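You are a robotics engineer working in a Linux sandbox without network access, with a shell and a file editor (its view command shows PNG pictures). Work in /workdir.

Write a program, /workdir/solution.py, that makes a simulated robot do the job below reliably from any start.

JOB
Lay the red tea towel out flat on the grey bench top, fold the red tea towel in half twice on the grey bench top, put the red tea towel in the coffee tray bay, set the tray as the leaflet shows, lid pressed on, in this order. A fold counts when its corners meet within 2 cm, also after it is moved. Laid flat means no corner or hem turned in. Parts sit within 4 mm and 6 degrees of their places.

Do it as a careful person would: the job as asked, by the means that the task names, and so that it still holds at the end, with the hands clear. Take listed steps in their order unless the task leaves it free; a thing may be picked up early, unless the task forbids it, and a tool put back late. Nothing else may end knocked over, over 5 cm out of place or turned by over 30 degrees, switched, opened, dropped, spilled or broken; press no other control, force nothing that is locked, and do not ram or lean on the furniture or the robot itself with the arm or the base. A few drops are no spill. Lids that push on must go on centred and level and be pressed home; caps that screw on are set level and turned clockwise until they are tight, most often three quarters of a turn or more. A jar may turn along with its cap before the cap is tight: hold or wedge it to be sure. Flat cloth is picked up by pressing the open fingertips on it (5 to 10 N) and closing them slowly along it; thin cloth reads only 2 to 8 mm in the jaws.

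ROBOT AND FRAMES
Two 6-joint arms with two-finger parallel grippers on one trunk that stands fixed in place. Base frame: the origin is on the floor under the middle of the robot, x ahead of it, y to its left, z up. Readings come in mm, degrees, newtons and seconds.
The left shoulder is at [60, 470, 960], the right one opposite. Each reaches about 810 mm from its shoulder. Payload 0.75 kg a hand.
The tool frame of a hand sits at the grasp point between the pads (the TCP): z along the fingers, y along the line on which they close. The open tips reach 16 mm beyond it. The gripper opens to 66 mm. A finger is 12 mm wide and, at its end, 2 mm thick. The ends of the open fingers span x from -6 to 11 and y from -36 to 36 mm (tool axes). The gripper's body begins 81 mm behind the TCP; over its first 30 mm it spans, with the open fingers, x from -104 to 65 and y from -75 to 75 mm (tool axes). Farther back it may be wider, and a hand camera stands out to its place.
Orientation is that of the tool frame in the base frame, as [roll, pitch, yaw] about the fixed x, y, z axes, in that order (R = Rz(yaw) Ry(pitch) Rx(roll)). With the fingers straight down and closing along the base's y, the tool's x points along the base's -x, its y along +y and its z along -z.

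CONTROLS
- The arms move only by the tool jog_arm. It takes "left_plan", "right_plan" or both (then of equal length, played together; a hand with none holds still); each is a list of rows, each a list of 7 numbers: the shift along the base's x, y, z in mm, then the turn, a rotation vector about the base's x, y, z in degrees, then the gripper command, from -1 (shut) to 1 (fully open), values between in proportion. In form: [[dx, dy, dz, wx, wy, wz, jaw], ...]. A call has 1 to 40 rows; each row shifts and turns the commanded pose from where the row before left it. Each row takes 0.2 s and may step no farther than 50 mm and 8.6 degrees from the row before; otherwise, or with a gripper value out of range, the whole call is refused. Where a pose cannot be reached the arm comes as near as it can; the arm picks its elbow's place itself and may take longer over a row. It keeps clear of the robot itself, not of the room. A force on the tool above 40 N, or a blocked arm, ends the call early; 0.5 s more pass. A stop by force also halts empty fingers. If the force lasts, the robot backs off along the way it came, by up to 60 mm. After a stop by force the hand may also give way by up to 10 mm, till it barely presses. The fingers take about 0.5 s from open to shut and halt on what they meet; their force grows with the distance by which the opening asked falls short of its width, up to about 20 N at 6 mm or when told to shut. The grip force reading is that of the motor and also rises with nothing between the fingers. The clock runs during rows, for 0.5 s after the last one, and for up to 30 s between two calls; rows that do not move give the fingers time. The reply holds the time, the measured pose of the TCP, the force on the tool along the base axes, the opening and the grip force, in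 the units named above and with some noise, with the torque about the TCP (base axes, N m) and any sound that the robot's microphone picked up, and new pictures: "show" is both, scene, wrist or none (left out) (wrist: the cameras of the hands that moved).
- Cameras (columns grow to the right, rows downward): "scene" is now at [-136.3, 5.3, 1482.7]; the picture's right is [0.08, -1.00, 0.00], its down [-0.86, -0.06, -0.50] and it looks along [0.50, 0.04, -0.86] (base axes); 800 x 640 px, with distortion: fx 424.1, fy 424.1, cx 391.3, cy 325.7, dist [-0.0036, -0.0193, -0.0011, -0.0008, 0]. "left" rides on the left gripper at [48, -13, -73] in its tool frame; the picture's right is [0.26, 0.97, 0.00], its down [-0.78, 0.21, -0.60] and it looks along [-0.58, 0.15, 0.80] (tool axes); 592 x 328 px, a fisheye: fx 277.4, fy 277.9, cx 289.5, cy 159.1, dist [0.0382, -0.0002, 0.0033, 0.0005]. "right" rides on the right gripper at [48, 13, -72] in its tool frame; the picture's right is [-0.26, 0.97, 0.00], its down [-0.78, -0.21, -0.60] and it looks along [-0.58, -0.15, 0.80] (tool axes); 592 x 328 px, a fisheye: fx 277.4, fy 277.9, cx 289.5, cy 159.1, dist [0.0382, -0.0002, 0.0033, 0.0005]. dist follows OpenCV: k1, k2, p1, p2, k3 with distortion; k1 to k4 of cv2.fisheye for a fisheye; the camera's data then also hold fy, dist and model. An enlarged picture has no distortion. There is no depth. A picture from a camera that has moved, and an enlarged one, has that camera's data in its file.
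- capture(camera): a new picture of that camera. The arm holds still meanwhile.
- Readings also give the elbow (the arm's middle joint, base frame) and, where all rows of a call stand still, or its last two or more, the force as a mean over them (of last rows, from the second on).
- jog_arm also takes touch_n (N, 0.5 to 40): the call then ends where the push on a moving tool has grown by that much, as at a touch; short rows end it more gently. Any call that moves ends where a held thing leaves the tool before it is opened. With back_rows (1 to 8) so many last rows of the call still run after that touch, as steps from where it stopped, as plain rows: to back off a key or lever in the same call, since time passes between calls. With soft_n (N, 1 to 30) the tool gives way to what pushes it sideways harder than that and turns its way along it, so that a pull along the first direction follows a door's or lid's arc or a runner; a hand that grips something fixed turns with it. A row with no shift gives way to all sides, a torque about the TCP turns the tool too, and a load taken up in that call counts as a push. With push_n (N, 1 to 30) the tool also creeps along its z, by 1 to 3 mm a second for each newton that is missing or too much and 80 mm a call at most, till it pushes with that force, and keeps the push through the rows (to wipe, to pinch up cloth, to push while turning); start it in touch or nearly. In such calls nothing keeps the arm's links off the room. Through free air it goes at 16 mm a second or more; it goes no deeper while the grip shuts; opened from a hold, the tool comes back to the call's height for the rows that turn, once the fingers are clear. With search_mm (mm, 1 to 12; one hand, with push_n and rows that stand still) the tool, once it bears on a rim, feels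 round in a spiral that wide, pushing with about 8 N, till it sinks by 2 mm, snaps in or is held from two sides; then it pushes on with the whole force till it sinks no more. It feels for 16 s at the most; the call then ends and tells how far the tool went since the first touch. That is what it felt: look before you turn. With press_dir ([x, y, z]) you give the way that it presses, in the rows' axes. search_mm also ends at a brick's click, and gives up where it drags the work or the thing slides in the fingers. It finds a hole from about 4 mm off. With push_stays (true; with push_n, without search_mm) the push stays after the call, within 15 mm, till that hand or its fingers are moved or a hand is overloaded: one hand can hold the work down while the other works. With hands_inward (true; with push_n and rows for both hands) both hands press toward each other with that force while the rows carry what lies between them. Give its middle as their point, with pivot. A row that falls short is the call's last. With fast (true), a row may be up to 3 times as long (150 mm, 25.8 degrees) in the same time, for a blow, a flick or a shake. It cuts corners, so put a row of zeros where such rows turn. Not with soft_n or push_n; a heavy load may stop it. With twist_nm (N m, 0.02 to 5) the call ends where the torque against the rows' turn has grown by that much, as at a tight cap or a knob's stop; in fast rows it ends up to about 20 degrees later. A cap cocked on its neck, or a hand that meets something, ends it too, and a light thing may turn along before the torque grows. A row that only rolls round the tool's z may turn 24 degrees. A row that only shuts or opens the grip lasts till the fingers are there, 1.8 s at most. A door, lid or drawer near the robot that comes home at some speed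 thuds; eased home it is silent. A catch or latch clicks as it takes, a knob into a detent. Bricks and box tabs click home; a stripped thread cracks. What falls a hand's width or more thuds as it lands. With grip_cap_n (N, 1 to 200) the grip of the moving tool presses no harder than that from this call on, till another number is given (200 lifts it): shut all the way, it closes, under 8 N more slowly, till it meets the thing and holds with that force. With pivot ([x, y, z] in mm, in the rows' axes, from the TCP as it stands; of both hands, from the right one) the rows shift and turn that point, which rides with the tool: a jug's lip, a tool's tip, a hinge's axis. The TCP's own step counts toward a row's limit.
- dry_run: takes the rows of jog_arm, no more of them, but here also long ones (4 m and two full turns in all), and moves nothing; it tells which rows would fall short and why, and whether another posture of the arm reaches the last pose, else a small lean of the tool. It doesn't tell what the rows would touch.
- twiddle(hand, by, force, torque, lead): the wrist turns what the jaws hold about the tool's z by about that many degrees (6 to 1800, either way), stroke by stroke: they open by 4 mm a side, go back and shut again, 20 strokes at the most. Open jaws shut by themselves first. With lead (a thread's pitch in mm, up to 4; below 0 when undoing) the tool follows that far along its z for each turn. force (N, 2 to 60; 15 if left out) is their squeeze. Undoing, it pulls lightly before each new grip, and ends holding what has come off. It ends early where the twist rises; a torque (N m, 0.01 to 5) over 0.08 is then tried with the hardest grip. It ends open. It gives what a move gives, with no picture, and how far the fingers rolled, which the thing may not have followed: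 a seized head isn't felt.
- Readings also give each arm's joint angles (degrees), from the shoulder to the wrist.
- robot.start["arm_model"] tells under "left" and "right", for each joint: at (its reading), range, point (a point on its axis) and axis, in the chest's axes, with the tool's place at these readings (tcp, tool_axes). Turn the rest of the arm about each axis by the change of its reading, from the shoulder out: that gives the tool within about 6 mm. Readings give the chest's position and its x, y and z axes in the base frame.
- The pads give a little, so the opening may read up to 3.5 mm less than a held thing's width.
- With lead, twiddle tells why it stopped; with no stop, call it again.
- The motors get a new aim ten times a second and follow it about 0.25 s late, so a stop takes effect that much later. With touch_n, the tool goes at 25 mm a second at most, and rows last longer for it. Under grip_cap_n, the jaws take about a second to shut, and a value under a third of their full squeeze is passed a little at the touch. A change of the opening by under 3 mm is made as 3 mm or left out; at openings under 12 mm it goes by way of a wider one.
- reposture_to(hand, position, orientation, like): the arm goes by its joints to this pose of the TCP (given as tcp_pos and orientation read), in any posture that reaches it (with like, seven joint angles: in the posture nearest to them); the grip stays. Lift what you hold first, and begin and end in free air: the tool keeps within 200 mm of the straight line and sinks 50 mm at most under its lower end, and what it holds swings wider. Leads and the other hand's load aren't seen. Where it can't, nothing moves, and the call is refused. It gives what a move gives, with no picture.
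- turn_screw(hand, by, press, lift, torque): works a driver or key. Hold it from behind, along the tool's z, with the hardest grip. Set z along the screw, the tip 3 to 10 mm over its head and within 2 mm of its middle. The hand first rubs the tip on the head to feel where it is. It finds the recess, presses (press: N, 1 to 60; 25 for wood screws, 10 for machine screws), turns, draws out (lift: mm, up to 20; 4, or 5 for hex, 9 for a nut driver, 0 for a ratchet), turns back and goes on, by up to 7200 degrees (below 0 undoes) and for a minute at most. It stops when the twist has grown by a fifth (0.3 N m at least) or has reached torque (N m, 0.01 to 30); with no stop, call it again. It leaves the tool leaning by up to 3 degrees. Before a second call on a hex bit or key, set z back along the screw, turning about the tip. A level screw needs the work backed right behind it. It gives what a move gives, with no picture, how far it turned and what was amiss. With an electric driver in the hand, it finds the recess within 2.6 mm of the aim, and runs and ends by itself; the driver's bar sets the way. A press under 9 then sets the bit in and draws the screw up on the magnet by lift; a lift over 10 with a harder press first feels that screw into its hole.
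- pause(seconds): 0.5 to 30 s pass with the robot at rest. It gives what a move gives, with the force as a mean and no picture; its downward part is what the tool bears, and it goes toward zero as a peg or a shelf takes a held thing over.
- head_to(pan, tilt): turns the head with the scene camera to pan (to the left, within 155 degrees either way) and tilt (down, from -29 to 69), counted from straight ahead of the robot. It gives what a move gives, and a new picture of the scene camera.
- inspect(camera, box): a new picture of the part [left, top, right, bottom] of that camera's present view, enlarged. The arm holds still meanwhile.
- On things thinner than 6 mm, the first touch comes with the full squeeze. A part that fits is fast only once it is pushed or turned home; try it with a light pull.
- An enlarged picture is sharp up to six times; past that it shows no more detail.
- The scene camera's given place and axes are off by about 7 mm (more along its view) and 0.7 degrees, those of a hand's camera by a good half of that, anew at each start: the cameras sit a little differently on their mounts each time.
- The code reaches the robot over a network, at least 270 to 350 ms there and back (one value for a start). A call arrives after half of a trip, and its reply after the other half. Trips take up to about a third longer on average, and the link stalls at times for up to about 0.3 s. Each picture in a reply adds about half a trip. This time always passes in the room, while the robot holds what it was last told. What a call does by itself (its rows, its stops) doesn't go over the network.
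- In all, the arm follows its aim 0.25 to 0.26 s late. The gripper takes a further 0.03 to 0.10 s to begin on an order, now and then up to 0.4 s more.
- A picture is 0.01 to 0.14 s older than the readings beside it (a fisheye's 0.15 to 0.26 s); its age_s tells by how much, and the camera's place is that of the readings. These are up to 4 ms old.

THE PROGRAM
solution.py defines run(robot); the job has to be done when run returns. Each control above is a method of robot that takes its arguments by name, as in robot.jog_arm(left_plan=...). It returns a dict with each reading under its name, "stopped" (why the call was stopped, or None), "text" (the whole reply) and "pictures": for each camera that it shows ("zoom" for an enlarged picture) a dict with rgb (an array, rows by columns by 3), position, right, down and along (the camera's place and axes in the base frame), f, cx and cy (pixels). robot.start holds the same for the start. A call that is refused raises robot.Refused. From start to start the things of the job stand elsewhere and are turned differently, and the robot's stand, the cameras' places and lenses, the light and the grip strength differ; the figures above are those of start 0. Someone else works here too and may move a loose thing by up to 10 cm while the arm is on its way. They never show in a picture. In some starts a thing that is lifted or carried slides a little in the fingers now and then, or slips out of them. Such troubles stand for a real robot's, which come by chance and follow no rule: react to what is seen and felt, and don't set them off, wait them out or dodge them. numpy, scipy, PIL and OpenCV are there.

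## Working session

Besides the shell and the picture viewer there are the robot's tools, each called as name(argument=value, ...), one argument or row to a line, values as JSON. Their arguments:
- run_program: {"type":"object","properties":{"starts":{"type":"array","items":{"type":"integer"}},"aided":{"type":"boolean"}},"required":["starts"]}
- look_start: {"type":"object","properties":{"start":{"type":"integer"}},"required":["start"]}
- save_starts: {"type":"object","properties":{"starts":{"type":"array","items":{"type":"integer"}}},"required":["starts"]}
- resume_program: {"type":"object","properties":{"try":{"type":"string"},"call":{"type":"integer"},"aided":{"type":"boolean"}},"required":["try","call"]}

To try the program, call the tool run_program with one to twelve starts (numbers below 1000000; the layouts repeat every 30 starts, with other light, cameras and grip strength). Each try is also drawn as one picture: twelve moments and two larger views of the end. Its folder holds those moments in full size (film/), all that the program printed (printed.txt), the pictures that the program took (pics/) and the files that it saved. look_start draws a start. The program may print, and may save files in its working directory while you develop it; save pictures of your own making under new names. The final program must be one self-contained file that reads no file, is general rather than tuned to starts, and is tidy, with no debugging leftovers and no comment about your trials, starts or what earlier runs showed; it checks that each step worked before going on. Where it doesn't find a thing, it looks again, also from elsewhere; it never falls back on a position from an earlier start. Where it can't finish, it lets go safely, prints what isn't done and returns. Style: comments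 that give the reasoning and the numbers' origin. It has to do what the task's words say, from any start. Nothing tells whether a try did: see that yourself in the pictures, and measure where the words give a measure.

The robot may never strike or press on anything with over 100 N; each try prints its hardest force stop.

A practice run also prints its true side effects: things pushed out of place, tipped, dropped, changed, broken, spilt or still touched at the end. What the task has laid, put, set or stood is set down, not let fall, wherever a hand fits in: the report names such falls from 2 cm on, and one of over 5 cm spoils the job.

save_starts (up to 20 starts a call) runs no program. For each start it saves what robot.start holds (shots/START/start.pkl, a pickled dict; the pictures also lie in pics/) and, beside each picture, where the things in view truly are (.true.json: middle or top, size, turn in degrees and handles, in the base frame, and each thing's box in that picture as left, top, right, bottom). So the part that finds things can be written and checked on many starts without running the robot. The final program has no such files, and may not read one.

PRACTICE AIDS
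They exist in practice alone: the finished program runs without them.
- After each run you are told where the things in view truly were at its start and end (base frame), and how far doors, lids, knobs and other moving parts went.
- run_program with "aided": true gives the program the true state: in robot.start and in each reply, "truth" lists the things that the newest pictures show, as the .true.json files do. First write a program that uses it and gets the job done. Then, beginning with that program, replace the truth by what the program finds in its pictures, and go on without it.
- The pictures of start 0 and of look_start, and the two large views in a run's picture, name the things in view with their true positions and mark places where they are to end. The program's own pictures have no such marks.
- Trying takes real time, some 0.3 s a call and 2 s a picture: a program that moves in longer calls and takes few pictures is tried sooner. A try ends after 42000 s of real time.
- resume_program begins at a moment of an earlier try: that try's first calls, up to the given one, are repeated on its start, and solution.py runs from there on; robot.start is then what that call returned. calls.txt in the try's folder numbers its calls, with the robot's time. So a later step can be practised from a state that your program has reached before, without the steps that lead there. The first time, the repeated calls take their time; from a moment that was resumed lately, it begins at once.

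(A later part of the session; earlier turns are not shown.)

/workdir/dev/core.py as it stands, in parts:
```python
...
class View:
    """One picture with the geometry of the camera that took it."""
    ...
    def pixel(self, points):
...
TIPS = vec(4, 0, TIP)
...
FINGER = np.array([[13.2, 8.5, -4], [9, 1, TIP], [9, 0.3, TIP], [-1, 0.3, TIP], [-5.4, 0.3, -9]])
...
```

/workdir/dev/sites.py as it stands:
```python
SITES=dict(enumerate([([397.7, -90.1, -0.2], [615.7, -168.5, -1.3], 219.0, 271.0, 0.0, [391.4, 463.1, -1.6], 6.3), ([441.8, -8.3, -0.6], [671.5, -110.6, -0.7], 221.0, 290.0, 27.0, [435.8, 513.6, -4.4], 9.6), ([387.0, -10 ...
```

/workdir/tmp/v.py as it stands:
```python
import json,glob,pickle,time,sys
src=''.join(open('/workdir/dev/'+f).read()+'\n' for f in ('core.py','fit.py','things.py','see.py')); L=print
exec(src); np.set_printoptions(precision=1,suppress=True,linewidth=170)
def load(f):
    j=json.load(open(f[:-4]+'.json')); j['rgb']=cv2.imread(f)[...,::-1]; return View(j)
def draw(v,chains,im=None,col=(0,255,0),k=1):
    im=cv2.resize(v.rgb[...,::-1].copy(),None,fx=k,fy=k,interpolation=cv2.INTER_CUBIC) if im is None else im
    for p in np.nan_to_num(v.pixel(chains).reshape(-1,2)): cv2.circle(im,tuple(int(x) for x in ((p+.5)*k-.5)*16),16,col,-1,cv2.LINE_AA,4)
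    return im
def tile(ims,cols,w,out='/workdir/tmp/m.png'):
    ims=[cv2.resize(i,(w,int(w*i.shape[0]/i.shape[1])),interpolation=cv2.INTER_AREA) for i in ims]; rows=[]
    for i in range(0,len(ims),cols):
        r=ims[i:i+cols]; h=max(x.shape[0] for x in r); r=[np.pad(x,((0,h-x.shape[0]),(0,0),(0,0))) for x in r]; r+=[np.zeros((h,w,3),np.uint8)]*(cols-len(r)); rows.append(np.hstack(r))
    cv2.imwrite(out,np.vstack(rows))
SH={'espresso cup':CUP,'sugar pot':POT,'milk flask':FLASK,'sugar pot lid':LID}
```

```bash
cd /workdir && cat dev/spread.py
```

```text
# ---------------------------------------------------------------------------
# The work place
# ---------------------------------------------------------------------------

WORK_VIEW = 8, 47       # the head's pan and tilt that take in all of the bench that the hands reach


class Site:
    """The tray, the leaflet, and the patch of bench where the towel is worked.

    Both hands reach the bench only where the tray stands, so the tray goes to the left for that time."""

    def __init__(self, bot):
        self.bot = bot
        park(bot, bot.left, bot.right)
        self.home = self.tray = look_for(bot, "the tray", -5, 50, self.find_tray)
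        self.leaflet = look_for(bot, "the leaflet", *WORK_VIEW, self.find_leaflet)
        x, y, _ = self.home
        self.edge = x - 150 - self.bench_beyond(vec(x - 150, y + 100, BENCH), -AHEAD)
        self.aside = y + np.clip(self.bench_beyond(vec(x + 170, y + 300, BENCH), toward(90)) + 120, 400, 545)
        # The near hem lies where the hands clear the platform, and the far one keeps off the leaflet's foot.
        self.near = max(self.edge + 25, min(297, self.leaflet[0] - 27 - WIDTH))
        self.middle = float(np.clip(0, y + 72, self.aside - 185 - LENGTH / 2 - 30))
        L('site',self.home,self.leaflet,'0.5 edge %.0f aside %.0f near %.0f middle %.0f'%(self.edge,self.aside-y,self.near,self.middle)) #D

    def find_tray(self):
        poses = lattice(range(330, 560, 8), range(-250, 150, 8), range(-8, 9, 4))
        return calibrate_scene(self.bot, search(Edges(self.bot.scene), TRAY_EDGES, poses, [5, 5, 2])[0])

    def find_leaflet(self):
        poses = self.home * (1, 1, 0) + lattice(range(130, 330, 8), range(-220, 60, 8), range(-12, 13, 3))
        leaflet, merit = search(Edges(self.bot.scene), LEAFLET_EDGES, poses, [5, 5, 2])
        L('leaflet %.2f'%merit) #D
        return leaflet if merit > 0.25 else None

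    def bench_beyond(self, start, way):
        """How far the pale bench top shows from a point on it in a direction."""
        view = self.bot.scene
        band = grid(start + 300 * way, way, np.cross(UP, way), 300, 60)
        light = np.percentile(sample(view, view.rgb.min(2).astype(np.float32), band), 80, axis=1)
        return float(np.count_nonzero(light > 0.62 * np.percentile(light[:200], 90)))

    def towel(self):
        """The towel as the head sees it: first anywhere on the bench, then enlarged."""
        self.bot.call("capture", camera="scene")
        ring = Spread(self.bot.scene).ring
        pixels = self.bot.scene.pixel(ring)
        return Spread(self.bot.zoom((ring.min(0) + ring.max(0)) / 2, (np.ptp(pixels, axis=0) * (1, 1.25)).max() + 60))

    def pull_tray(self, arm, wall, y):
        """Draw the tray along by the left (1) or the right (-1) wall until its middle is at y. Pushed, it would slew."""
        start = at_height(placed(vec(0, 182.5 * wall, 0), self.tray), 757)
        end = vec(self.home[0], y + 182.5 * wall, 759)
        def pose(tips):
            R = upright(arm, tips, toward(90), [0], 180)
            return tips - R @ TIPS, R
        arm.move(*travel(arm, *pose(start + 45 * UP)), width=56, step=45)
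        arm.settle(*pose(start + 25 * UP), within=3, tries=2)
        arm.go(*pose(start), step=12)
        arm.grip(0, grip_cap_n=200)
        L(_n[0],'  tray w',arm.width) #D
        if arm.width > 3:
            arm.move(*[pose(tips) for tips in np.linspace(start, end, 7)[1:]], step=20)
            self.tray = vec(self.home[0], arm.tips[1] - 182.5 * wall, 0)
        arm.grip(24)
        arm.go(arm.p + 45 * UP, step=15)

    def see_tray(self):
        self.tray = look_for(self.bot, "the tray", WORK_VIEW[0] + 25 * (self.tray[1] > 200), WORK_VIEW[1],
                             lambda: find_tray(self.bot, self.tray))
        L('   tray seen',self.tray) #D
        self.bot.face(*WORK_VIEW)

    is_clear = property(lambda self: self.tray[1] > self.aside - 35)

    def clear(self):
        """Take the tray aside."""
        for _ in range(4):
            if self.is_clear:
                return
            self.pull_tray(self.bot.left, 1, self.aside)
            park(self.bot, self.bot.left)
            self.see_tray()
        raise Undone("the tray would not slide aside")


# ---------------------------------------------------------------------------
# Laying the towel out
# ---------------------------------------------------------------------------

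def pick_up(bot, site):
    """Pinch the towel wherever it lies. Returns the hand that holds it."""
    for attempt in range(6):
        heap = look_for(bot, "the towel", *WORK_VIEW, site.towel)
        spots = heap.ring.mean(0) + RANDOM.normal(0, 25 + 10 * attempt, (30, 3)) * (1, 1, 0)
        spot = max(spots, key=lambda p: min(heap.depth(p), 45) - 0.2 * dist(p, (400, p[1])))
        arm = bot.left if spot[1] > -40 else bot.right
        try:
            pinch(bot, {arm: Patch(spot, toward(arm.bearing(spot) + 90 + (0, 35, -35)[attempt % 3]))}, thick=2, tries=1)
            return arm
        except Undone:
            arm.grip(FULL_WIDTH)
            park(bot, arm)
    raise Undone("the towel could not be picked up")


def take_diagonal(bot, site, holder):
    """Get two opposite corners into the hands. What hangs lowest is a corner, and from there the opposite one."""
    holder.go(*reaching(holder, at_height(holder.tips, max(holder.tips[2], 1020)), holder.R), step=25)
    p = vec(380, np.clip(holder.p[1], -60, 280), 1350)
    holder.swing(p, holder.radial(p, 10), step=30)
    keep(holder)
    for _ in range(6):
        taker = bot.right if holder is bot.left else bot.left
        if holder is bot.right:
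            site.clear()
        taker.swing(*wait_pose(taker), step=45, width=FULL_WIDTH)
        for twist, deeper in ((0, -4), (22, 6), (-20, -14), (10, 0)):
            length = catch(bot, taker, holder, twist, deeper)
            if length:
                break
        else:
            break
        if length > LENGTH + 8 and site.is_clear:
            return
        hand_over(bot, holder, taker)
        holder = taker
    raise Undone("two opposite corners could not be caught")


def lay_triangle(bot, site):
    """Stretch the diagonal and lay it down, both halves trailing."""
    arms = bot.left, bot.right
    x, y = max(site.near, 290), max(site.middle, site.home[1] + 75)
    ways = {arm: vec(350, y + 130 * arm.side, 1200) for arm in arms}
    bot.move({arm: arm.arc(p, arm.radial(p, 25, -125 * arm.side)) for arm, p in ways.items()}, step=25)
    pair = Pair(bot, 455, {arm: down(-90 * arm.side) for arm in arms})
    bot.move({arm: arm.arc(*pair.pose(arm, vec(x + 30, y + 160 * arm.side, 1085), 0, 25)) for arm in arms}, step=25)
    pair.go((vec(x + 30, y, 1085), 0, 25), step=12)
    pair.go(*[(vec(x + dx, y, BENCH + z), 0, 25) for dx, z in ((-20, 250), (20, 200), (115, 115), (235, 35))], step=20)
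    pair.span = 425     # let go under tension, the cloth would spring back in a heap
    pair.go((vec(x + 255, y, BENCH + 28), 0, 25), step=10)


def let_go(bot, arm):
    arm.grip(40)
    arm.move((arm.p + vec(0, 30 * arm.side, 10), None), (arm.p + vec(0, 30 * arm.side, 80), None))
    park(bot, arm)


def take_long_hem(bot, site):
    """Each tip of the triangle shares a long hem with the farther hand. The other hand takes the uppermost tip."""
    triangle, choices = site.towel(), []
    pt(bot,'triangle') #D
    for tip in triangle.corners:
        keeper, arm = sorted((bot.left, bot.right), key=lambda arm: -dist(arm.tips, tip.point))
        legs = sorted(tip.legs, key=lambda leg: -leg @ (keeper.tips - tip.point))
        if 60 < tip.angle < 120 and tip.point[0] < keeper.tips[0] - 110 and 0.72 < dist(keeper.tips, tip.point) / LENGTH < 1.05:
            choices.append((hem_shows(triangle.view, tip.point, legs[0], 230), keeper, arm, Hem(tip.point, *legs, depth=26)))
            L('   tip',tip.point[:2],'ang %.0f blunt %.0f d %.0f shows %.2f'%(tip.angle,tip.blunt,dist(keeper.tips,tip.point),choices[-1][0])) #D
    shows, keeper, arm, hem = max(choices, key=lambda choice: choice[0], default=(0, None, None, None))
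    if shows < 0.7:
        raise Undone("no tip of the triangle lies free")
    let_go(bot, arm)
    hem.sweep = 0
    pinch(bot, {arm: hem})
    return Pair(bot, LENGTH - hem.along - 10, {either: down(90 * arm.side) for either in (arm, keeper)})


def unfold(bot, strip, gap):
    """Take a badly folded strip up again by its upper layer, which is all that fingers catch when both stand on it."""
    depth = 38 + min(gap, 25)
    patches = {arm: Patch(strip.corner(arm.side, -1) - arm.side * 32 * strip.u + depth * strip.v, strip.v)
               for arm in (bot.left, bot.right)}
    for patch in patches.values():
        patch.sweep, patch.push = Pleat.sweep, Pleat.push
    pinch(bot, patches, thick=0)
    return Pair(bot, dist(bot.left.tips, bot.right.tips) + 8, {arm: down(90 * arm.side) for arm in patches}, 70)


def lay_sheet(bot, site, pair):
    """Hang the towel from its long hem and draw it down onto the bench, away from the robot.

    The way starts shallow, which bends the bottom hem back before it bears weight and could tuck under.
    It ends so low that the flap in the jaws cannot fall back beneath the fingers."""
    hang, span = WIDTH - pair.bite, pair.span

    def at(x, z, lean=15):
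        return vec(site.near + x, site.middle, BENCH + z), 0, lean
    pair.span = span - 25
    pair.go(at(60, hang + 70, 0), step=25)
    pair.span = span + 6
    pair.go(at(-20, hang + 50, 0), step=15)
    bot.zoom(vec(site.near-20,site.middle,920),400); bites(bot) #D
    pair.go(at(-63, hang + 30), at(-63, hang + 14), step=12)
    bot.call("pause", seconds=1)
    pair.go(at(40, hang - 32, 0), at(hang - 22, 30, 0), at(hang - 4, 11, 5), step=15)
    bot.zoom(vec(430,site.middle,740),300) #D
    stroke_off(bot, 16, AHEAD, [(22, 0), (38, 3), (38, 40)])
    return site.towel()


def flaws(sheet):
    """By how many mm the outline falls short of a flat towel's, at its worst corner or side."""
    a, b, c, d = corners = sheet.quad()
    sides = [LENGTH - dist(a.point, b.point), LENGTH - dist(c.point, d.point), WIDTH - dist(a.point, c.point), WIDTH - dist(b.point, d.point)]
    L('   sides short',np.array(sides),'blunt',np.array([k.blunt for k in corners]),'ang',np.array([k.angle for k in corners]).round(),'area %.3f'%(sheet.area/LENGTH/WIDTH),len(sheet.corners)) #D
    return max(*sides, *[1.25 * k.blunt for k in corners], 350 * (1 - sheet.area / LENGTH / WIDTH))


def near_hem(sheet):
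    """The left and right end of the near long hem, and the direction from it onto the cloth."""
    a, b = (flat(corner.point) for corner in sheet.quad()[:2])
    if dist(a, b) < LENGTH - 45 or abs(heading(a - b) - 90) > 25 or sheet.area < 0.65 * LENGTH * WIDTH:
        raise Undone("the near hem does not lie free")
    return a, b, np.cross(unit(a - b), UP)


def take_near_hem(bot, site, sheet):
    """Take both corners of the near long hem by their faces. Pinched up, they would come out creased and uneven."""
    left, right = bot.left, bot.right
    a, b, u = near_hem(sheet)
    # A hand that leans for scooping reaches 140 mm back, and the platform begins at x = 196.
    drag(bot, {arm: np.linspace((a + b) / 2 + 120 * u + arm.side * 150 * unit(a - b), vec(365 + 120, site.middle + arm.side * 153, 0), 10)
               for arm in (left, right)})
    a, b, u = near_hem(site.towel())
    pt(bot,'DRAGGED') #D
    v, ahead = unit(a - b), heading(u)
    Rs = {arm: down(90 * arm.side) for arm in (left, right)}
    # A pleat raises the hem for the first finger to go under. It draws each corner in by half its width.
    pinch(bot, {left: Pleat(b + 205 * v, u)}, thick=0)
    tips, R = at_height(left.tips, BENCH + 45), leaning(leaning(down(ahead + 180), -v, 30), -u, 12)
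    left.go(*reaching(left, tips, R), step=10)
    hems = {left: Hem(a - 25 * v - 15 * u, -v, u), right: Hem(b + 30 * v - 15 * u, v, u)}
    trace(right, hems[right], about_z(ahead) @ Rs[right], left)
    left.grip(40)
    tips, R = at_height(b + 20 * v + 21 * u, BENCH + 42), leaning(leaning(down(ahead - 90), v, 12), -u, 15)
    bot.move({left: [(left.p + 70 * UP + 30 * v, None)] * 2, right: [(right.p + 20 * UP, None), reaching(right, tips, R)]}, step=12)
    keep(right)
    trace(left, hems[left], about_z(ahead) @ Rs[left], right)
    pair = Pair(bot, LENGTH - 55, Rs, 27)
    pair.go((at_height((left.tips + right.tips) / 2, BENCH + 55), ahead, 0), step=12)
    for arm, hem in hems.items():
        hem.along = overhang(arm) - 4
        held(arm, hem) #D
    pair.span = LENGTH - hems[left].along - hems[right].along
    return pair, hems


def one_hand(bot):
    """After a mishap: free all hands but one that still holds the towel, and return that one."""
    holder = max((arm for arm in (bot.left, bot.right) if holding(arm)), key=lambda arm: RANDOM.random(), default=None)
    for arm in (bot.left, bot.right):
        if arm is not holder:
            let_go(bot, arm)
    return holder


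def shake_out(bot, site, holder):
    """From a heap, or from the one hand that holds it anyhow, get the towel's long hem into both hands."""
    take_diagonal(bot, site, holder or pick_up(bot, site))
    L(_n[0],'DIAGONAL',bot.clock) #D
    lay_triangle(bot, site)
    return take_long_hem(bot, site)


def lay_flat(bot, site, pair):
    """Laying it again by the near hem turns the towel over, so what was creased in the fingers then hangs free."""
    for last in (False, False, False, True):
        sheet = lay_sheet(bot, site, pair)
        pt(bot,'SHEET') #D
        if flaws(sheet) < 15:   # a flat towel's outline is within 10 mm, and the narrowest turned hem takes off 20
            return sheet
        if last:
            raise Undone("the towel does not lie flat")
        pair, _ = take_near_hem(bot, site, sheet)
        L(_n[0],'NEAR HEM',bot.clock) #D
```

```bash
cd /workdir && cat dev/fold.py
```

```text
# ---------------------------------------------------------------------------
# Folding
# ---------------------------------------------------------------------------

# The corners have to meet within 20 mm. The first fold's error carries over into the second, and the pictures show
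# up to 3 mm less than there is on the bench. In the bay, seen at more of a slant, they show rather more.
STRIP_GAP, PACKET_GAP, BAY_GAP = 14, 17, 21
RIDE = 0


def far_corners(bot, hems, guess, ahead, width):
    """For each hand the corner on which it is to lay its own, and the heading of that end."""
    end, ahead = find_end(bot.zoom(at_height(guess - 50 * toward(ahead), BENCH), 150 + width / 2.5), guess, ahead, width)
    v = toward(ahead + 90)
    return {arm: Hem(end + arm.side * width / 2 * v, -arm.side * v, -toward(ahead), hem.along - 1, 24)
            for arm, hem in hems.items()}, ahead


def come_down(bot, pair, corners, ahead, lean, steps, reach=20):
    """Bring each hand toward its corner by steps of (mm short, height), aiming anew by its own camera between them."""
    Rs = {arm: pair.pose(arm, at_height(corner.corner, BENCH + 22), ahead, lean)[1] for arm, corner in corners.items()}
    for k, (short, height) in enumerate(steps):
        if k:
            for arm, corner in corners.items():
                corner.align(arm.look(), reach)
            L('   aim',*[c.shift[:2] for c in corners.values()]) #D
        bot.move({arm: [(at_height(corner.grasp - short * toward(ahead), BENCH + height) - Rs[arm] @ TIPS, Rs[arm])]
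                  for arm, corner in corners.items()}, step=9)
        keep(*corners)


def roll_crease(bot, corners, mapped, ahead):
    """Edge each hand forward until its end of the crease has rolled to the middle of the cloth.

    A hand holds more or less of the cloth, by 2 cm. The crease tells how much, since it moves on in jumps of 21 mm,
    and for a hold of the usual depth the last jump comes 37 mm short of the corner."""
    u, moving = toward(ahead), list(corners)
    middle = at_height(sum(corner.corner for corner in mapped.values()) / 2 - WIDTH / 2 * u, BENCH)
    o='' #D
    while moving:
        view = bot.zoom(middle, 270)
        for arm in list(moving):
            short = (corners[arm].grasp - arm.tips) @ u
            o+=' %s%.0f:%d'%(arm.name[0],short,mapped[arm].to_crease(view)) #D
            if mapped[arm].to_crease(view) < WIDTH / 2 + 7 or short < 26:
                corners[arm].depth += min(short - 37, 32)
                moving.remove(arm)
        if moving and bot.rows({arm: [[*(2 * u), 0, 0, 0, arm.jaw]] * 3 for arm in moving})["stopped"]:
            raise Undone("the fold was hindered")
    L(_n[0],'  roll',o) #D


def let_down(bot, ahead):
    stroke_off(bot, 30, toward(ahead), [(14, 6), (34, 12), (40, 60)])


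def first_fold(bot, site, sheet):
    """Turn the near long hem over onto the far one. Lifting it also draws the far one within reach."""
    pair, hems = take_near_hem(bot, site, sheet)
    L(_n[0],'HELD 1') #D
    foot = vec(max(285, site.edge + 25), site.middle, BENCH)
    pair.go(*[(foot + vec(x, 0, z), 0, lean) for x, z, lean in ((5, 85, -10), (0, 130, -21), (18, 117, -28))], step=12)
    corners, ahead = far_corners(bot, hems, foot + 195 * AHEAD, 0, LENGTH)
    mapped = {arm: copy.copy(corner) for arm, corner in corners.items()}
    end = sum(corner.grasp for corner in corners.values()) / 2
    pair.go((at_height(end - 130 * toward(ahead), BENCH + 98), ahead, -35), step=12)
    come_down(bot, pair, corners, ahead, -35, [(102, 75), (80, 60)], 35)
    roll_crease(bot, corners, mapped, ahead)
    come_down(bot, pair, corners, ahead, -35, [(19, 60), (10, 42), (2, 25)])
    v=bot.zoom(at_height(foot+130*AHEAD,740),270); L('   lowB',*[m.to_crease(v) for m in mapped.values()]) #D
    let_down(bot, ahead)
    strip = Piece(site.towel(), ahead + 90)
    L('   beyond',*['%.0f'%((strip.corner(a.side,-1)-m.corner)@toward(ahead)) for a,m in mapped.items()]); pf(bot,'FOLD1'); uv(bot,strip.ahead,'  ') #D
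    return strip


def end_grip(arm, ahead):
    """The hands lean apart, both with the camera on the left, to fit side by side at the strip's end."""
    return leaning(down(ahead + 90), -arm.side * toward(ahead + 90), 20 if arm.side > 0 else 28)


def strip_place(bot, site):
    """The near end and the heading with most room for the strip, which has to point between leaflet and tray."""
    leaflet = placed(line((0, -210, 0), (0, 210, 0), 3).reshape(-1, 3), site.leaflet)
    tray = placed(line((-128, -185, 0), (128, -185, 0), 3).reshape(-1, 3), site.tray)

    def room(place):
        near, ahead = vec(*place[:2], 0), place[2]
        left, right = near + WIDTH / 4 * toward(ahead + 90), near - WIDTH / 4 * toward(ahead + 90)
        local = abs((np.vstack([leaflet, tray]) - near - LENGTH / 2 * toward(ahead)) @ about_z(ahead))[:, :2] - (LENGTH / 2, WIDTH / 4)
        gaps = (np.where(local.max(1) > 0, np.hypot(*local.clip(0).T), local.max(1)).min(), left[0] - site.edge, right[0] - 330,
                right[1] - (site.home[1] - 90), 590 - dist(left, bot.left.shoulder), 620 - dist(right, bot.right.shoulder))
        return min(*gaps, 35) - 0.25 * abs(ahead - 38) - 0.05 * dist(near, (345, 0))
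    best = max(lattice(range(320, 421, 10), range(-70, 141, 10), range(25, 56, 5)), key=room)
    return vec(*best[:2], 0), best[2]


def slew(bot, site, strip):
    """Turn the strip on the bench until one end points at the robot, where both hands reach it."""
    near, ahead = strip_place(bot, site)
    middle, half = near + LENGTH / 2 * toward(ahead), LENGTH / 2 - 40
    drag(bot, {arm: [strip.middle + t * (middle - strip.middle)    # drawn apart a little, so that it stays smooth
                     + arm.side * (half + 3 * (t > 0)) * toward(strip.ahead + t * (ahead - strip.ahead)) for t in np.linspace(0, 1, 10)]
               for arm in (bot.left, bot.right)})
    return Piece(site.towel(), ahead)


def holds_two(arm):
    """Unloaded, one layer reads up to 2.3 mm in the jaws and two from 2.7 on. The pads give 0.013 mm for each newton."""
    return holding(arm) and arm.width + 0.013 * arm.bot.now[arm.name + "_grasp_force"] > 2.5


def scoop(arm, hem, R, entry):
    """Take a corner of two layers by its faces: a finger goes under where the hem is raised, and runs along it."""
    R = leaning(R, hem.inward, 45)

    def at(along, depth, z):
        return at_height(hem.corner + along * hem.leg + depth * hem.inward, z) - lower_finger(R), R
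    for deeper in (0, 4):
        arm.move(*travel(arm, *at(20, -25, BENCH + 35)), width=FULL_WIDTH, step=45)
        arm.calibrate()
        hem.align(arm.look(), 32)
        arm.go(*at(20, -20, BENCH + 15), width=SCOOP_WIDTH, step=12)
        arm.rows(still(arm, 8), **pressing(3))
        floor = lower_tip(arm)[2]
        hem.align(arm.look(), 20, lambda p: floor)
        arm.move(at(25, -25, floor + 25), at(entry - 4, -20, floor + 25), at(entry - 2, -10, floor + 2), step=8)
        arm.go(*at(entry, 21 + deeper, floor + 2), step=6, **pressing(2))
        # The corner creeps some 10 mm toward the finger as it rides up on it.
        arm.move(at(entry - 10, 23 + deeper, floor + 5), at(27 + deeper, 19 + deeper, floor + 4), step=5)
        hem.along = 24 + np.clip(riding_corner(arm) - RIDE, -8, 8)
        shut_on_lower(arm)
        L(_n[0],'   scoop a%.0f w %.1f f %.0f'%(hem.along,arm.width,arm.bot.now['right_grasp_force'])) #D
        if holds_two(arm):
            return True
        arm.grip(SCOOP_WIDTH)
        arm.go(arm.p - 45 * arm.R[:, 2], step=12)
    return False


def take_strip_end(bot, site, strip):
    """The left hand pinches up the closed corner of the strip's near end, and the right one scoops up the open one."""
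    left, right = arms = bot.left, bot.right
    for depth in (28, 32):
        hems = {arm: Hem(corner.point, -arm.side * strip.v, strip.u, 14, depth) for arm, corner in zip(arms, strip.spread.quad(strip.ahead))}
        hems[left].rise = 25
        pinch(bot, {left: hems[left]}, {left: end_grip(left, strip.ahead)}, thick=2)
        if scoop(right, hems[right], end_grip(right, strip.ahead), strip.width - 50):
            hems[left].along = 11   # a pinch draws the closed edge toward the fingers
            return hems
        left.go(left.p - 10 * UP, step=8)
        stroke_off(bot, 30, -strip.u, [(30, 3), (36, 50)])
        strip = Piece(site.towel(), strip.ahead)
        pf(bot,'AGAIN') #D
        if strip.gap(bot, [-1], LENGTH) > STRIP_GAP + 4:
            break
    raise Undone("both layers of the strip's end could not be taken")


def second_fold(bot, site, strip):
    """Turn the strip's near end over onto its far one. Lifting it also draws the far one within reach."""
    left, right = arms = bot.left, bot.right
    hems, ahead, u = take_strip_end(bot, site, strip), strip.ahead, strip.u
    L(_n[0],'HELD 2') #D
    start = at_height((left.tips + right.tips) / 2, BENCH + 55)
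    pair = Pair(bot, (left.tips - right.tips) @ strip.v + 4, {arm: end_grip(arm, 0) for arm in arms})
    bot.move({arm: arm.arc(*pair.pose(arm, start + arm.side * pair.span / 2 * strip.v, ahead, 0)) for arm in arms}, step=10, twist=5)
    held(right,hems[right]) #D
    # The crease is to lie as near as the head still sees it, and as far right as the hand keeps off the crockery.
    crease = vec(max(300, site.edge + 70), max(site.home[1] - 120, -125), BENCH)
    pair.go(*[(crease - back * u + up * UP, ahead, lean) for back, up, lean in ((15, 110, -7), (66, 175, -13), (30, 150, -18))], step=12)
    corners, ahead = far_corners(bot, hems, crease + LENGTH / 2 * u, ahead, strip.width)
    end, u = sum(corner.grasp for corner in corners.values()) / 2, toward(ahead)
    pair.go(*[(at_height(end - short * u, BENCH + height), ahead, -22) for short, height in ((175, 135), (135, 95))], step=11)
    come_down(bot, pair, corners, ahead, -22, [(100, 70), (80, 60)], 35)
    # A double crease rolls on smoothly, and the corner lands as far ahead as the hand's advance and height came to.
    come_down(bot, pair, corners, ahead, -22, [(58, 58), (41, 55), (26, 40), (14, 25)])
    bot.zoom(at_height(end-100*u,750),190); uv(bot,ahead,'  ') #D
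    whole = holds_two(right)
    let_down(bot, ahead)
    packet = Piece(site.towel(), ahead)
    uv(bot,packet.ahead,'FOLD2 t=%d'%bot.clock) #D
    if not whole:
        raise Undone("a layer slipped in the second fold")
    return packet


# ---------------------------------------------------------------------------
# Into the bay
# ---------------------------------------------------------------------------

def sight_bay(bot, site):
    """Hold the empty hand over the bay and find where it truly is there."""
    arm, bay = bot.left, placed(BAY, site.tray)
    sight, R = Sight(arm), down(site.tray[2] + 90)
    arm.move(*travel(arm, at_height(bay + vec(30, 0, 0), 850), R), width=FULL_WIDTH, step=45)
    for _ in range(3):
        sight.look(placed(np.concatenate([TRAY_EDGES, TRAY_FOOT]), site.tray), bay)
        if sight.sure:
            return sight.offset
    return np.zeros(3)


def shove(bot, site, packet):
    """Draw the packet by its closed corner to the tray's side. It swings round as it goes, to trail that corner."""
    start = packet.corner(-1, 1) + 35 * packet.u - 32 * packet.v
    goal = flat(placed(vec(70, -305, 0), site.tray))    # this leaves 7 cm for a finger between that corner and the wall
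    goal[0] = min(goal[0], 505)     # as far as an upright pinch reaches
    bend = vec(start[0], 0.65 * start[1] + 0.35 * goal[1], 0)
    drag(bot, {bot.left: [*np.linspace(start, bend, 4)[:3], *np.linspace(bend, goal - vec(10, 50, 0), 6), goal]})
    return Piece(site.towel(), -65)


def tow_in(bot, site, packet):
    """Tow the packet over the rim by its closed corner. Hanging, it would fall open; trailing, its layers stay as they lie."""
    uv(bot,packet.ahead,'SHOVED') #D
    arm, bay, along = bot.left, placed(BAY, site.tray) - flat(sight_bay(bot, site)), site.tray[2]
    hem = Hem(packet.corner(-1, 1), -packet.v, packet.u, 12, 29)
    pinch(bot, {arm: hem}, {arm: upright(arm, hem.spot, packet.u, side=packet.ahead + 90)}, thick=2.5, tries=5)
    L(_n[0],'HELD 3'); bot.call('capture',camera='scene'); uv(bot,packet.ahead,'  ') #D

    def over(x, y, z, spine):
        return reaching(arm, at_height(bay + about_z(along) @ vec(x, y, 0), BENCH + z), down(along + spine + 90))
    # The way runs along the far wall and then the left one, and the hand turns as the trailing packet does.
    x, y, _ = about_z(-along) @ (arm.tips - bay)
    arm.move(over(x, y + 30, 65, packet.ahead), over(85, -160, 65, -55), over(85, 0, 65, -53), step=14)
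    arm.move(over(75, 52, 65, -49), over(40, 78, 65, -39), over(-30, 80, 55, -18), over(-60, 74, 42, -8), over(-82, 68, 32, 0), step=10)
    bot.zoom(bay,200); uv(bot,0,'  in') #D
    arm.go(*over(-79, 65, 24, 0), step=6)
    arm.grip(24)
    bot.call("pause", seconds=0.5)
    arm.go(arm.p + 60 * UP, step=10)
    park(bot, arm)


def centre_in_bay(bot, site):
    """Where the packet's open end still rests on a wall, slide it to the bay's middle. Returns the packet."""
    site.see_tray()
    bay, along = placed(BAY, site.tray), site.tray[2]
    for last in (False, False, True):
        packet = Piece(Spread(bot.zoom(bay, 230), BENCH + 12), along)
        uv(bot,packet.ahead,'BAY'); pf(bot,'BAYED'); L('   ends',*[((packet.corner(1, side) - bay) @ about_z(along))[:2] for side in (1, -1)]) #D
        if all((abs((packet.corner(1, side) - bay) @ about_z(along))[:2] < BAY_HALF + 10 * last).all() for side in (1, -1)):
            return packet
        if last or dist(packet.middle, bay) > 70:
            raise Undone("the towel does not lie in the bay")
        drag(bot, {bot.left: np.linspace(packet.middle + 35 * packet.u, flat(bay) + 35 * toward(along), 10)})


def bring_tray_back(bot, site):
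    """Each hand draws the tray as far as it reaches. It stops 12 mm short, for the finger between it and the board."""
    for _ in range(5):
        arm = bot.left if site.tray[1] > 230 else bot.right
        site.pull_tray(arm, -1, 185 if arm is bot.left else site.home[1] + 12)
        park(bot, arm)
        site.see_tray()
        if dist(site.tray, site.home) < 30:
            return
    raise Undone("the tray would not slide back")
```

View /workdir/start0/pics/000_scene.png

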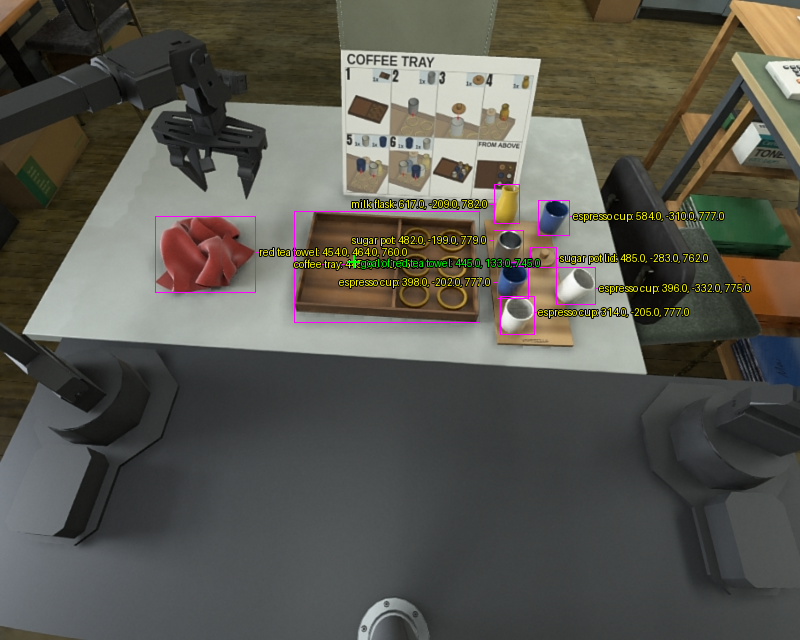

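```bash
cd /workdir && cat tmp/ed1.py | head -30; cat tmp/mock.py tmp/k.py; cat tmp/sc.py; cat b.sh tl.sh; cat tmp/sites.py; ls; ls runs 2>/dev/null | tail -5
```

```text
import re
def sub(f,a,b,n=1):
    s=open('/workdir/dev/'+f).read(); assert s.count(a)>=1,(f,a); assert n!=1 or s.count(a)==1,(f,a,s.count(a)); open('/workdir/dev/'+f,'w').write(s.replace(a,b))
def block(f,start,end,new):
    s=open('/workdir/dev/'+f).read(); i=s.index(start); j=s.index(end,i+1) if end else len(s); open('/workdir/dev/'+f,'w').write(s[:i]+new+s[j:])
import json,sys,os
os.makedirs('/tmp/mock',exist_ok=True); src=open('/workdir/solution.py').read(); os.chdir('/tmp/mock'); exec(compile(src,'/workdir/solution.py','exec'))
L=lambda *a:print(*a)
class Mock:
    class Refused(Exception): pass
    def __init__(s):
        s.p={'left':vec(300,680,1040),'right':vec(300,-680,1040)}; s.R={a:down(180) for a in s.p}; s.w={a:66. for a in s.p}; s.t=0
        s.rect=(vec(437,0,0),0,295,392); s.scene=json.load(open('/workdir/runs/163_start57/pics/'+sorted([f for f in os.listdir('/workdir/runs/163_start57/pics') if f.endswith('scene.json')])[5])); s.start=s.rep(); s.start['pictures']={'scene':s.pic('scene')}
    def rep(s):
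        r=dict(clock=s.t,stopped=None,text='',pictures={})
        for a in s.p: r.update({a+'_tcp_pos':s.p[a]-vec(0,0,6),a+'_orientation':Rotation.from_matrix(s.R[a]).as_euler('xyz',degrees=True),a+'_gripper_width':max(s.w[a],1.6),a+'_grasp_force':20,a+'_ft_force':[0,0,0],a+'_torque':[0,0,0],a+'_joint angles':[0,0,0,0,0,50,0]})
        return r
    def pic(s,c,box=None):
        if c=='scene': j=dict(s.scene)
        else:
            k=1 if c=='left' else -1; R=s.R[c]; j=dict(position=s.p[c]-vec(0,0,6)+R@vec(48,-13*k,-73),right=R@vec(.26*k,.97,0),down=R@vec(-.78,.21*k,-.6),along=R@vec(-.58,.15*k,.8),f=277.4,cx=289.5,cy=159.1,dist=[.038,0,0,0],model='fisheye')
        h,w=(640,800) if c=='scene' else (328,592)
        if box: z=800/(box[2]-box[0]); j.update(f=j['f']*z,fy=j['f']*z,cx=(j['cx']-box[0])*z,cy=(j['cy']-box[1])*z,dist=[0]*5)
        j['rgb']=np.full((h,w,3),170,np.uint8); P_=View(j).on_level(np.stack(np.meshgrid(np.arange(w),np.arange(h)),-1),741)
        m,hd,a,b=s.rect; q=abs((P_-m)@about_z(hd)); j['rgb'][(q[...,0]<a/2)&(q[...,1]<b/2)]=(190,60,55); j['rgb']+=np.random.randint(0,5,j['rgb'].shape).astype(np.uint8); return j
    def jog_arm(s,left_plan=None,right_plan=None,**k):
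        for a,pl in (('left',left_plan),('right',right_plan)):
            if pl is None: continue
            assert 0<len(pl)<=40 and (left_plan is None or right_plan is None or len(left_plan)==len(right_plan)); bad=None
            for r in (pl[:11] if 'twist_nm' in k else pl):
                assert np.linalg.norm(r[:3])<=50 and np.linalg.norm(r[3:6])<=8.6 and abs(r[6])<=1,r
                s.p[a]=s.p[a]+r[:3]; s.R[a]=Rotation.from_rotvec(r[3:6],degrees=True).as_matrix()@s.R[a]; s.w[a]=(r[6]+1)*33
                A=getattr(s.bot,a); q=A.joints(s.p[a],s.R[a])
                if q[1]>70 or abs(q[3])>172 or not 4<q[4]<126 or abs(q[5])>175: bad=q.round()
                body=s.p[a]+np.array([[x,y,z] for x,y in ((-104,0),(65,0),(0,75),(0,-75)) for z in (-81,-111)])@s.R[a].T
                if ((body[:,0]<205)&(body[:,2]<840)).any() or body[:,2].min()<750: bad='body',body.min(0).round()
            if bad is not None: print('   LIMIT',_n[0]+1,a,bad,s.p[a].round())
            if 'push_n' in k: s.p[a][2]+=746-min((s.p[a]+s.R[a]@vec(4,y*s.w[a]/2,16))[2] for y in (1,-1))
        s.t+=.2*len(left_plan or right_plan)+.9; return s.rep()
    def capture(s,camera): s.t+=.6; r=s.rep(); r['pictures'][camera]=s.pic(camera); return r
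    def head_to(s,**k): return s.capture('scene')
    def inspect(s,camera,box): s.t+=.6; r=s.rep(); r['pictures']['zoom']=s.pic(camera,box); return r
    def pause(s,seconds): s.t+=seconds; return s.rep()
def make(x=445,y=-50):
    m=Mock(); b=m.bot=Bot(m); s=Site.__new__(Site); s.bot=b; s.home=vec(x,y,0); s.leaflet=vec(x+225,y-85,0); s.tray=vec(x,y+540,0); s.edge=x-222; s.near=max(s.edge+25,290); s.aside=y+545; s.middle=float(np.clip(0,y+72,y+134)); m.rect=(vec(s.near+147,s.middle,0),0,295,392)
    return m,b,s
exec(open('/workdir/tmp/mock.py').read())
seq=iter([(15,40),(18,33),(20,26)]*20); _of=on_finger
def on_finger(a): _of(a); return next(seq)
for x,y in ((445,50),(495,-150)):
    m,b,s=make(x,y); sheet=s.towel(); m.rect=(vec(365+147,s.middle,0),0,295,392)
    _fc=far_corners
    def far_corners(bot,hems,g,h,w):
        m.rect=(flat(g)-100*toward(h),h,200,w); return _fc(bot,hems,g,h,w)
    first_fold(b,s,sheet); print('t',m.t); m.rect=(vec(420,s.middle,0),90,396,149); st=Piece(s.towel(),90); print(st.gap(b,(1,-1),396))
    n,h=strip_place(b,s); m.rect=(n+196*toward(h),h,396,149); pk=second_fold(b,s,slew(b,s,st)); far_corners=_fc
    g=vec(min(x+70,505),s.tray[1]-265,0); m.rect=(g+65*toward(-58)-43*toward(32),-58,200,155); put_in_bay(b,s,shove(b,s,pk))
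__name__='x'; exec(open('/workdir/tmp/tr.py').read())
import re
ims=[]
for a in sys.argv[1:]:
    D='/workdir/runs/'+a.replace('s','_start'); Pc=pics(D); T=open(D+'/log.txt').read()
    for m in re.finditer(r'(\d+) SLEWED.*?(HOLD r[^\n]*)',T,re.S):
        n=int(m.group(1)); R=[c for c in Pc if c>n and 'right' in Pc[c]][3:5]
        for c in R:
            im=cv2.imread(Pc[c])[0:250,130:460]; im=cv2.resize((255*(im/255.)**.75).astype(np.uint8),None,fx=2,fy=2); cv2.putText(im,a+' %d'%c+' '+m.group(2).split('w')[1],(3,22),0,.7,(0,255,255),2); ims.append(im)
tile(ims,4,390)
#!/bin/bash
cd /workdir; cat "$@" > solution.py && python3 -m py_compile solution.py && echo built
#!/bin/bash
# tl.sh run [grep]: towel logs
for d in /workdir/runs/$1_*; do echo "#### ${d##*/}"; grep -v "torque grew\|^scene\|\^\^\|File \"solution.py\", line [0-9]*, in run\|try: _run" $d/log.txt | grep -E "${2:-.}" | sed -E 's/ +/ /g' | cut -c1-${W:-170}; done
import re,glob,sys
T=[]
for d in sorted(glob.glob('/workdir/runs/%s_*'%sys.argv[1])):
    t=open(d+'/log.txt').read(); num=lambda s:[float(x) for x in re.findall(r'-?\d+\.?\d*',s)]
    s=num(re.search(r'^site.*',t,re.M).group(0)); e=num(re.search(r'^scene.*',t,re.M).group(0))[3]; tr=num(re.findall(r'tray seen.*',t)[-1])[:3]
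    T.append((s[0:3],s[3:6],s[7],s[9],s[10],tr,e))
open('/workdir/dev/sites.py','w').write('SITES=dict(enumerate(%r))\n'%T)
__pycache__
b.sh
be.sh
bp.sh
bt.sh
bx.sh
cl.sh
dev
last.sh
pics
runs
shots
show.sh
solution.py
start0
tl.sh
tmp
z.sh
166_start30
166_start31
166_start38
166_start40
166_start41
```

```bash
cd /workdir && cat tmp/tr.py; ls tmp | tr '\n' ' '; grep -l "84.6\|200.5" tmp/*.py; cat > /tmp/ride.py <<'E'
exec(open('/workdir/dev/core.py').read())
import json
j=dict(rgb=np.zeros((328,592,3),np.uint8),position=[48,13,-72],right=[-.26,.97,0],down=[-.78,-.21,-.6],along=[-.58,-.15,.8],f=277.4,fy=277.9,cx=289.5,cy=159.1,dist=[0.0382,-0.0002,0.0033,0.0005],model='fisheye')
v=View(j)
for s in (1,-1):
    print(v.pixel((FINGER+[0,32,0])*[1,s,1]).round(1))
eye=v.position-TIPS
for px in ((202,200.5),(202,190),(202,210)):
    ray=v.ray(px); print(px,ray[0]*(27+eye[2])/ray[2]-eye[0], eye+ray*(-27-eye[2])/ray[2])
E
python3 /tmp/ride.py
```

```text
exec(open('/workdir/tmp/v.py').read())
import re
def pics(D):
    F=sorted(glob.glob(D+'/pics/*.png'),key=lambda f:int(f.split('/')[-1].split('_')[0])); F=[f for f in F if not f.split('/')[-1].startswith('000')]
    C=[int(l.split()[0].strip(':.')) for l in open(D+'/calls.txt') if re.search('capture|inspect|head_to',l)]
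    return dict(zip(C[-len(F):],F))
def cases(run):
    for D in sorted(glob.glob('/workdir/runs/%s_*'%run)):
        Pc=pics(D); T=open(D+'/log.txt').read().split('\n')
        for i,l in enumerate(T):
            m=re.match(r'(\d+) +trace (\w)',l)
            if m:
                n=int(m[1]); h=[x for x in T[i:i+6] if 'HOLD' in x]
                yield D[-2:],m[2],n,Pc,(h[0].split('w')[1] if h else '')
if __name__=='__main__':
    ims=[]
    for s,a,n,Pc,h in cases(165):
        for d in (4,6):
            im=cv2.imread(Pc[n+d]); im=im[:220,270:490] if a=='r' else im[:220,90:310][:,::-1]
            im=(255*(im/255.)**.7).astype(np.uint8).copy(); cv2.putText(im,s+a+(re.sub(r'f \d+','',h) if d==6 else ''),(3,210),0,.5,(0,255,255),1); ims.append(im)
    tile(ims,8,200)
a.py b2.py cal.pkl cp.py crop.py db.py ed1.py ed2.py film.py hc.py hl.py holds.py k.py lay.py lc.py lz.py m.png m0.png m1.png m2.png mock.py mont.py off.py red.py s2.py s3.py sc.py scan.py sh.py sites.py sn.py sn2.py sn3.py sn4.py sn5.py t.py t1.py t2.py t3.py t4.py t5.py t6.py t7.py t8.py t9.py tipcal.py tipcal2.py tipcal3.py tipcal4.py tr.py tr2.py tr3.py tr4.py tr5.py tt.py v.py [[418.4  88.9]
 [375.8  81.3]
 [373.8  81.7]
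 [376.9 107.3]
 [399.4 158.4]]
[[155.6 151.5]
 [197.3 125. ]
 [199.  124.6]
 [209.6 146.1]
 [198.5 199.6]]
(202, 200.5) 9.08255936962101 [ -9.08255937 -30.11333768 -27.        ]
(202, 190) 4.80684055946692 [ -4.80684056 -27.94056851 -27.        ]
(202, 210) 13.24233217397822 [-13.24233217 -32.25148007 -27.        ]
```

```bash
cd /workdir && ls runs | grep ^166; W=150 ./tl.sh 166 "HOLD r|SLEWED|FOLD2" | grep -A3 "SLEWED\|####" | grep -v "^--" | head -60; python3 tmp/sc.py $(grep -l SLEWED runs/166_*/log.txt | sed 's/runs.//; s/_start/s/; s/.log.txt//'); ls -la tmp/m.png
```

```text
166_start23
166_start24
166_start25
166_start26
166_start27
166_start28
166_start29
166_start30
166_start31
166_start38
166_start40
166_start41
#### 166_start23
 HOLD r a22 d26 w 1.8 f 30 (19 0 1)
#### 166_start24
 HOLD r a22 d26 w 0.7 f 33 (7 -3 12)
#### 166_start25
 HOLD r a23 d24 w 1.9 f 32 (21 -2 24)
#### 166_start26
 HOLD r a22 d26 w 2.0 f 6 (23 -15 -1)
 HOLD r a13 d22 w 1.6 f 22 (11 -3 12)
 HOLD r a28 d24 w 2.2 f 2 (15 1 24)
481 SLEWED t=945 750,85,1 401,-104,1 401,-103,3 749,81,2 top 9 open 0.53 GAP 2.0 4.0
 HOLD r a17 d19 w 2.6 f 21 (-5 1 25) (-2 3 26)
532 FOLD2 t=1044 UV (0 0 1) (-18 -12 6) (-10 -5 4) (-2 -4 3) top 21 MAX 22
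#### 166_start27
 HOLD r a22 d26 w 1.4 f 22 (15 3 13)
 HOLD r a22 d26 w 2.1 f 22 (17 3 -8)
 HOLD r a31 d23 w 1.8 f 22 (30 3 15)
553 SLEWED t=1028 367,-72,1 679,167,4 683,166,6 373,-65,15 top 15 open 0.52 GAP 5.0 17.0
 HOLD r a17 d19 w 1.8 f 22 (2 -3 23) (18 7 -6)
604 FOLD2 t=1124 UV (69 -49 9) (69 -51 4) (70 -51 6) (0 0 3) top 39 MAX 87
#### 166_start28
 HOLD r a30 d16 w 0.9 f 25 (15 2 10)
251 SLEWED t=482 671,199,8 368,-54,7 376,-62,2 677,194,1 top 17 open 0.52 GAP 10.0 12.0
 HOLD r a17 d19 w 2.8 f 5 (5 -1 26) (-3 -5 29)
301 FOLD2 t=578 UV (-1 8 3) (2 -6 3) (-8 -9 3) (0 0 1) top 21 MAX 18
#### 166_start29
#### 166_start30
 HOLD r a22 d26 w 2.1 f 6 (0 -8 -10)
 HOLD r a22 d26 w 1.8 f 33 (0 2 20)
 HOLD r a24 d25 w 1.8 f 33 (14 1 39)
#### 166_start31
 HOLD r a22 d26 w 2.0 f 33 (34 -3 -10)
 HOLD r a18 d21 w 1.7 f 33 (13 -2 15)
 HOLD r a16 d21 w 1.7 f 33 (26 3 31)
#### 166_start38
 HOLD r a22 d26 w 1.6 f 5 (14 -1 22)
#### 166_start40
 HOLD r a22 d26 w 1.2 f 33 (22 10 10)
 HOLD r a28 d22 w 1.6 f 33 (16 1 33)
#### 166_start41
 HOLD r a22 d26 w 0.0 f 22 (6 -12 -22)
 HOLD r a22 d28 w 0.0 f 19 (11 -3 -26)
 HOLD r a22 d30 w 0.0 f 25 (9 -12 -29)
324 SLEWED t=622 674,210,1 382,-47,1 390,-65,5 686,198,1 top 19 open 0.53 GAP 17.0 20.0
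 HOLD r a17 d19 w 1.6 f 31 (-8 -31 -40) (-8 3 40)
375 FOLD2 t=724 UV (12 29 3) (-161 172 30) (-10 -3 2) (0 0 1) top 40 MAX 237
-rw-r--r-- 1 agent agent 1065181 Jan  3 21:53 tmp/m.png
```

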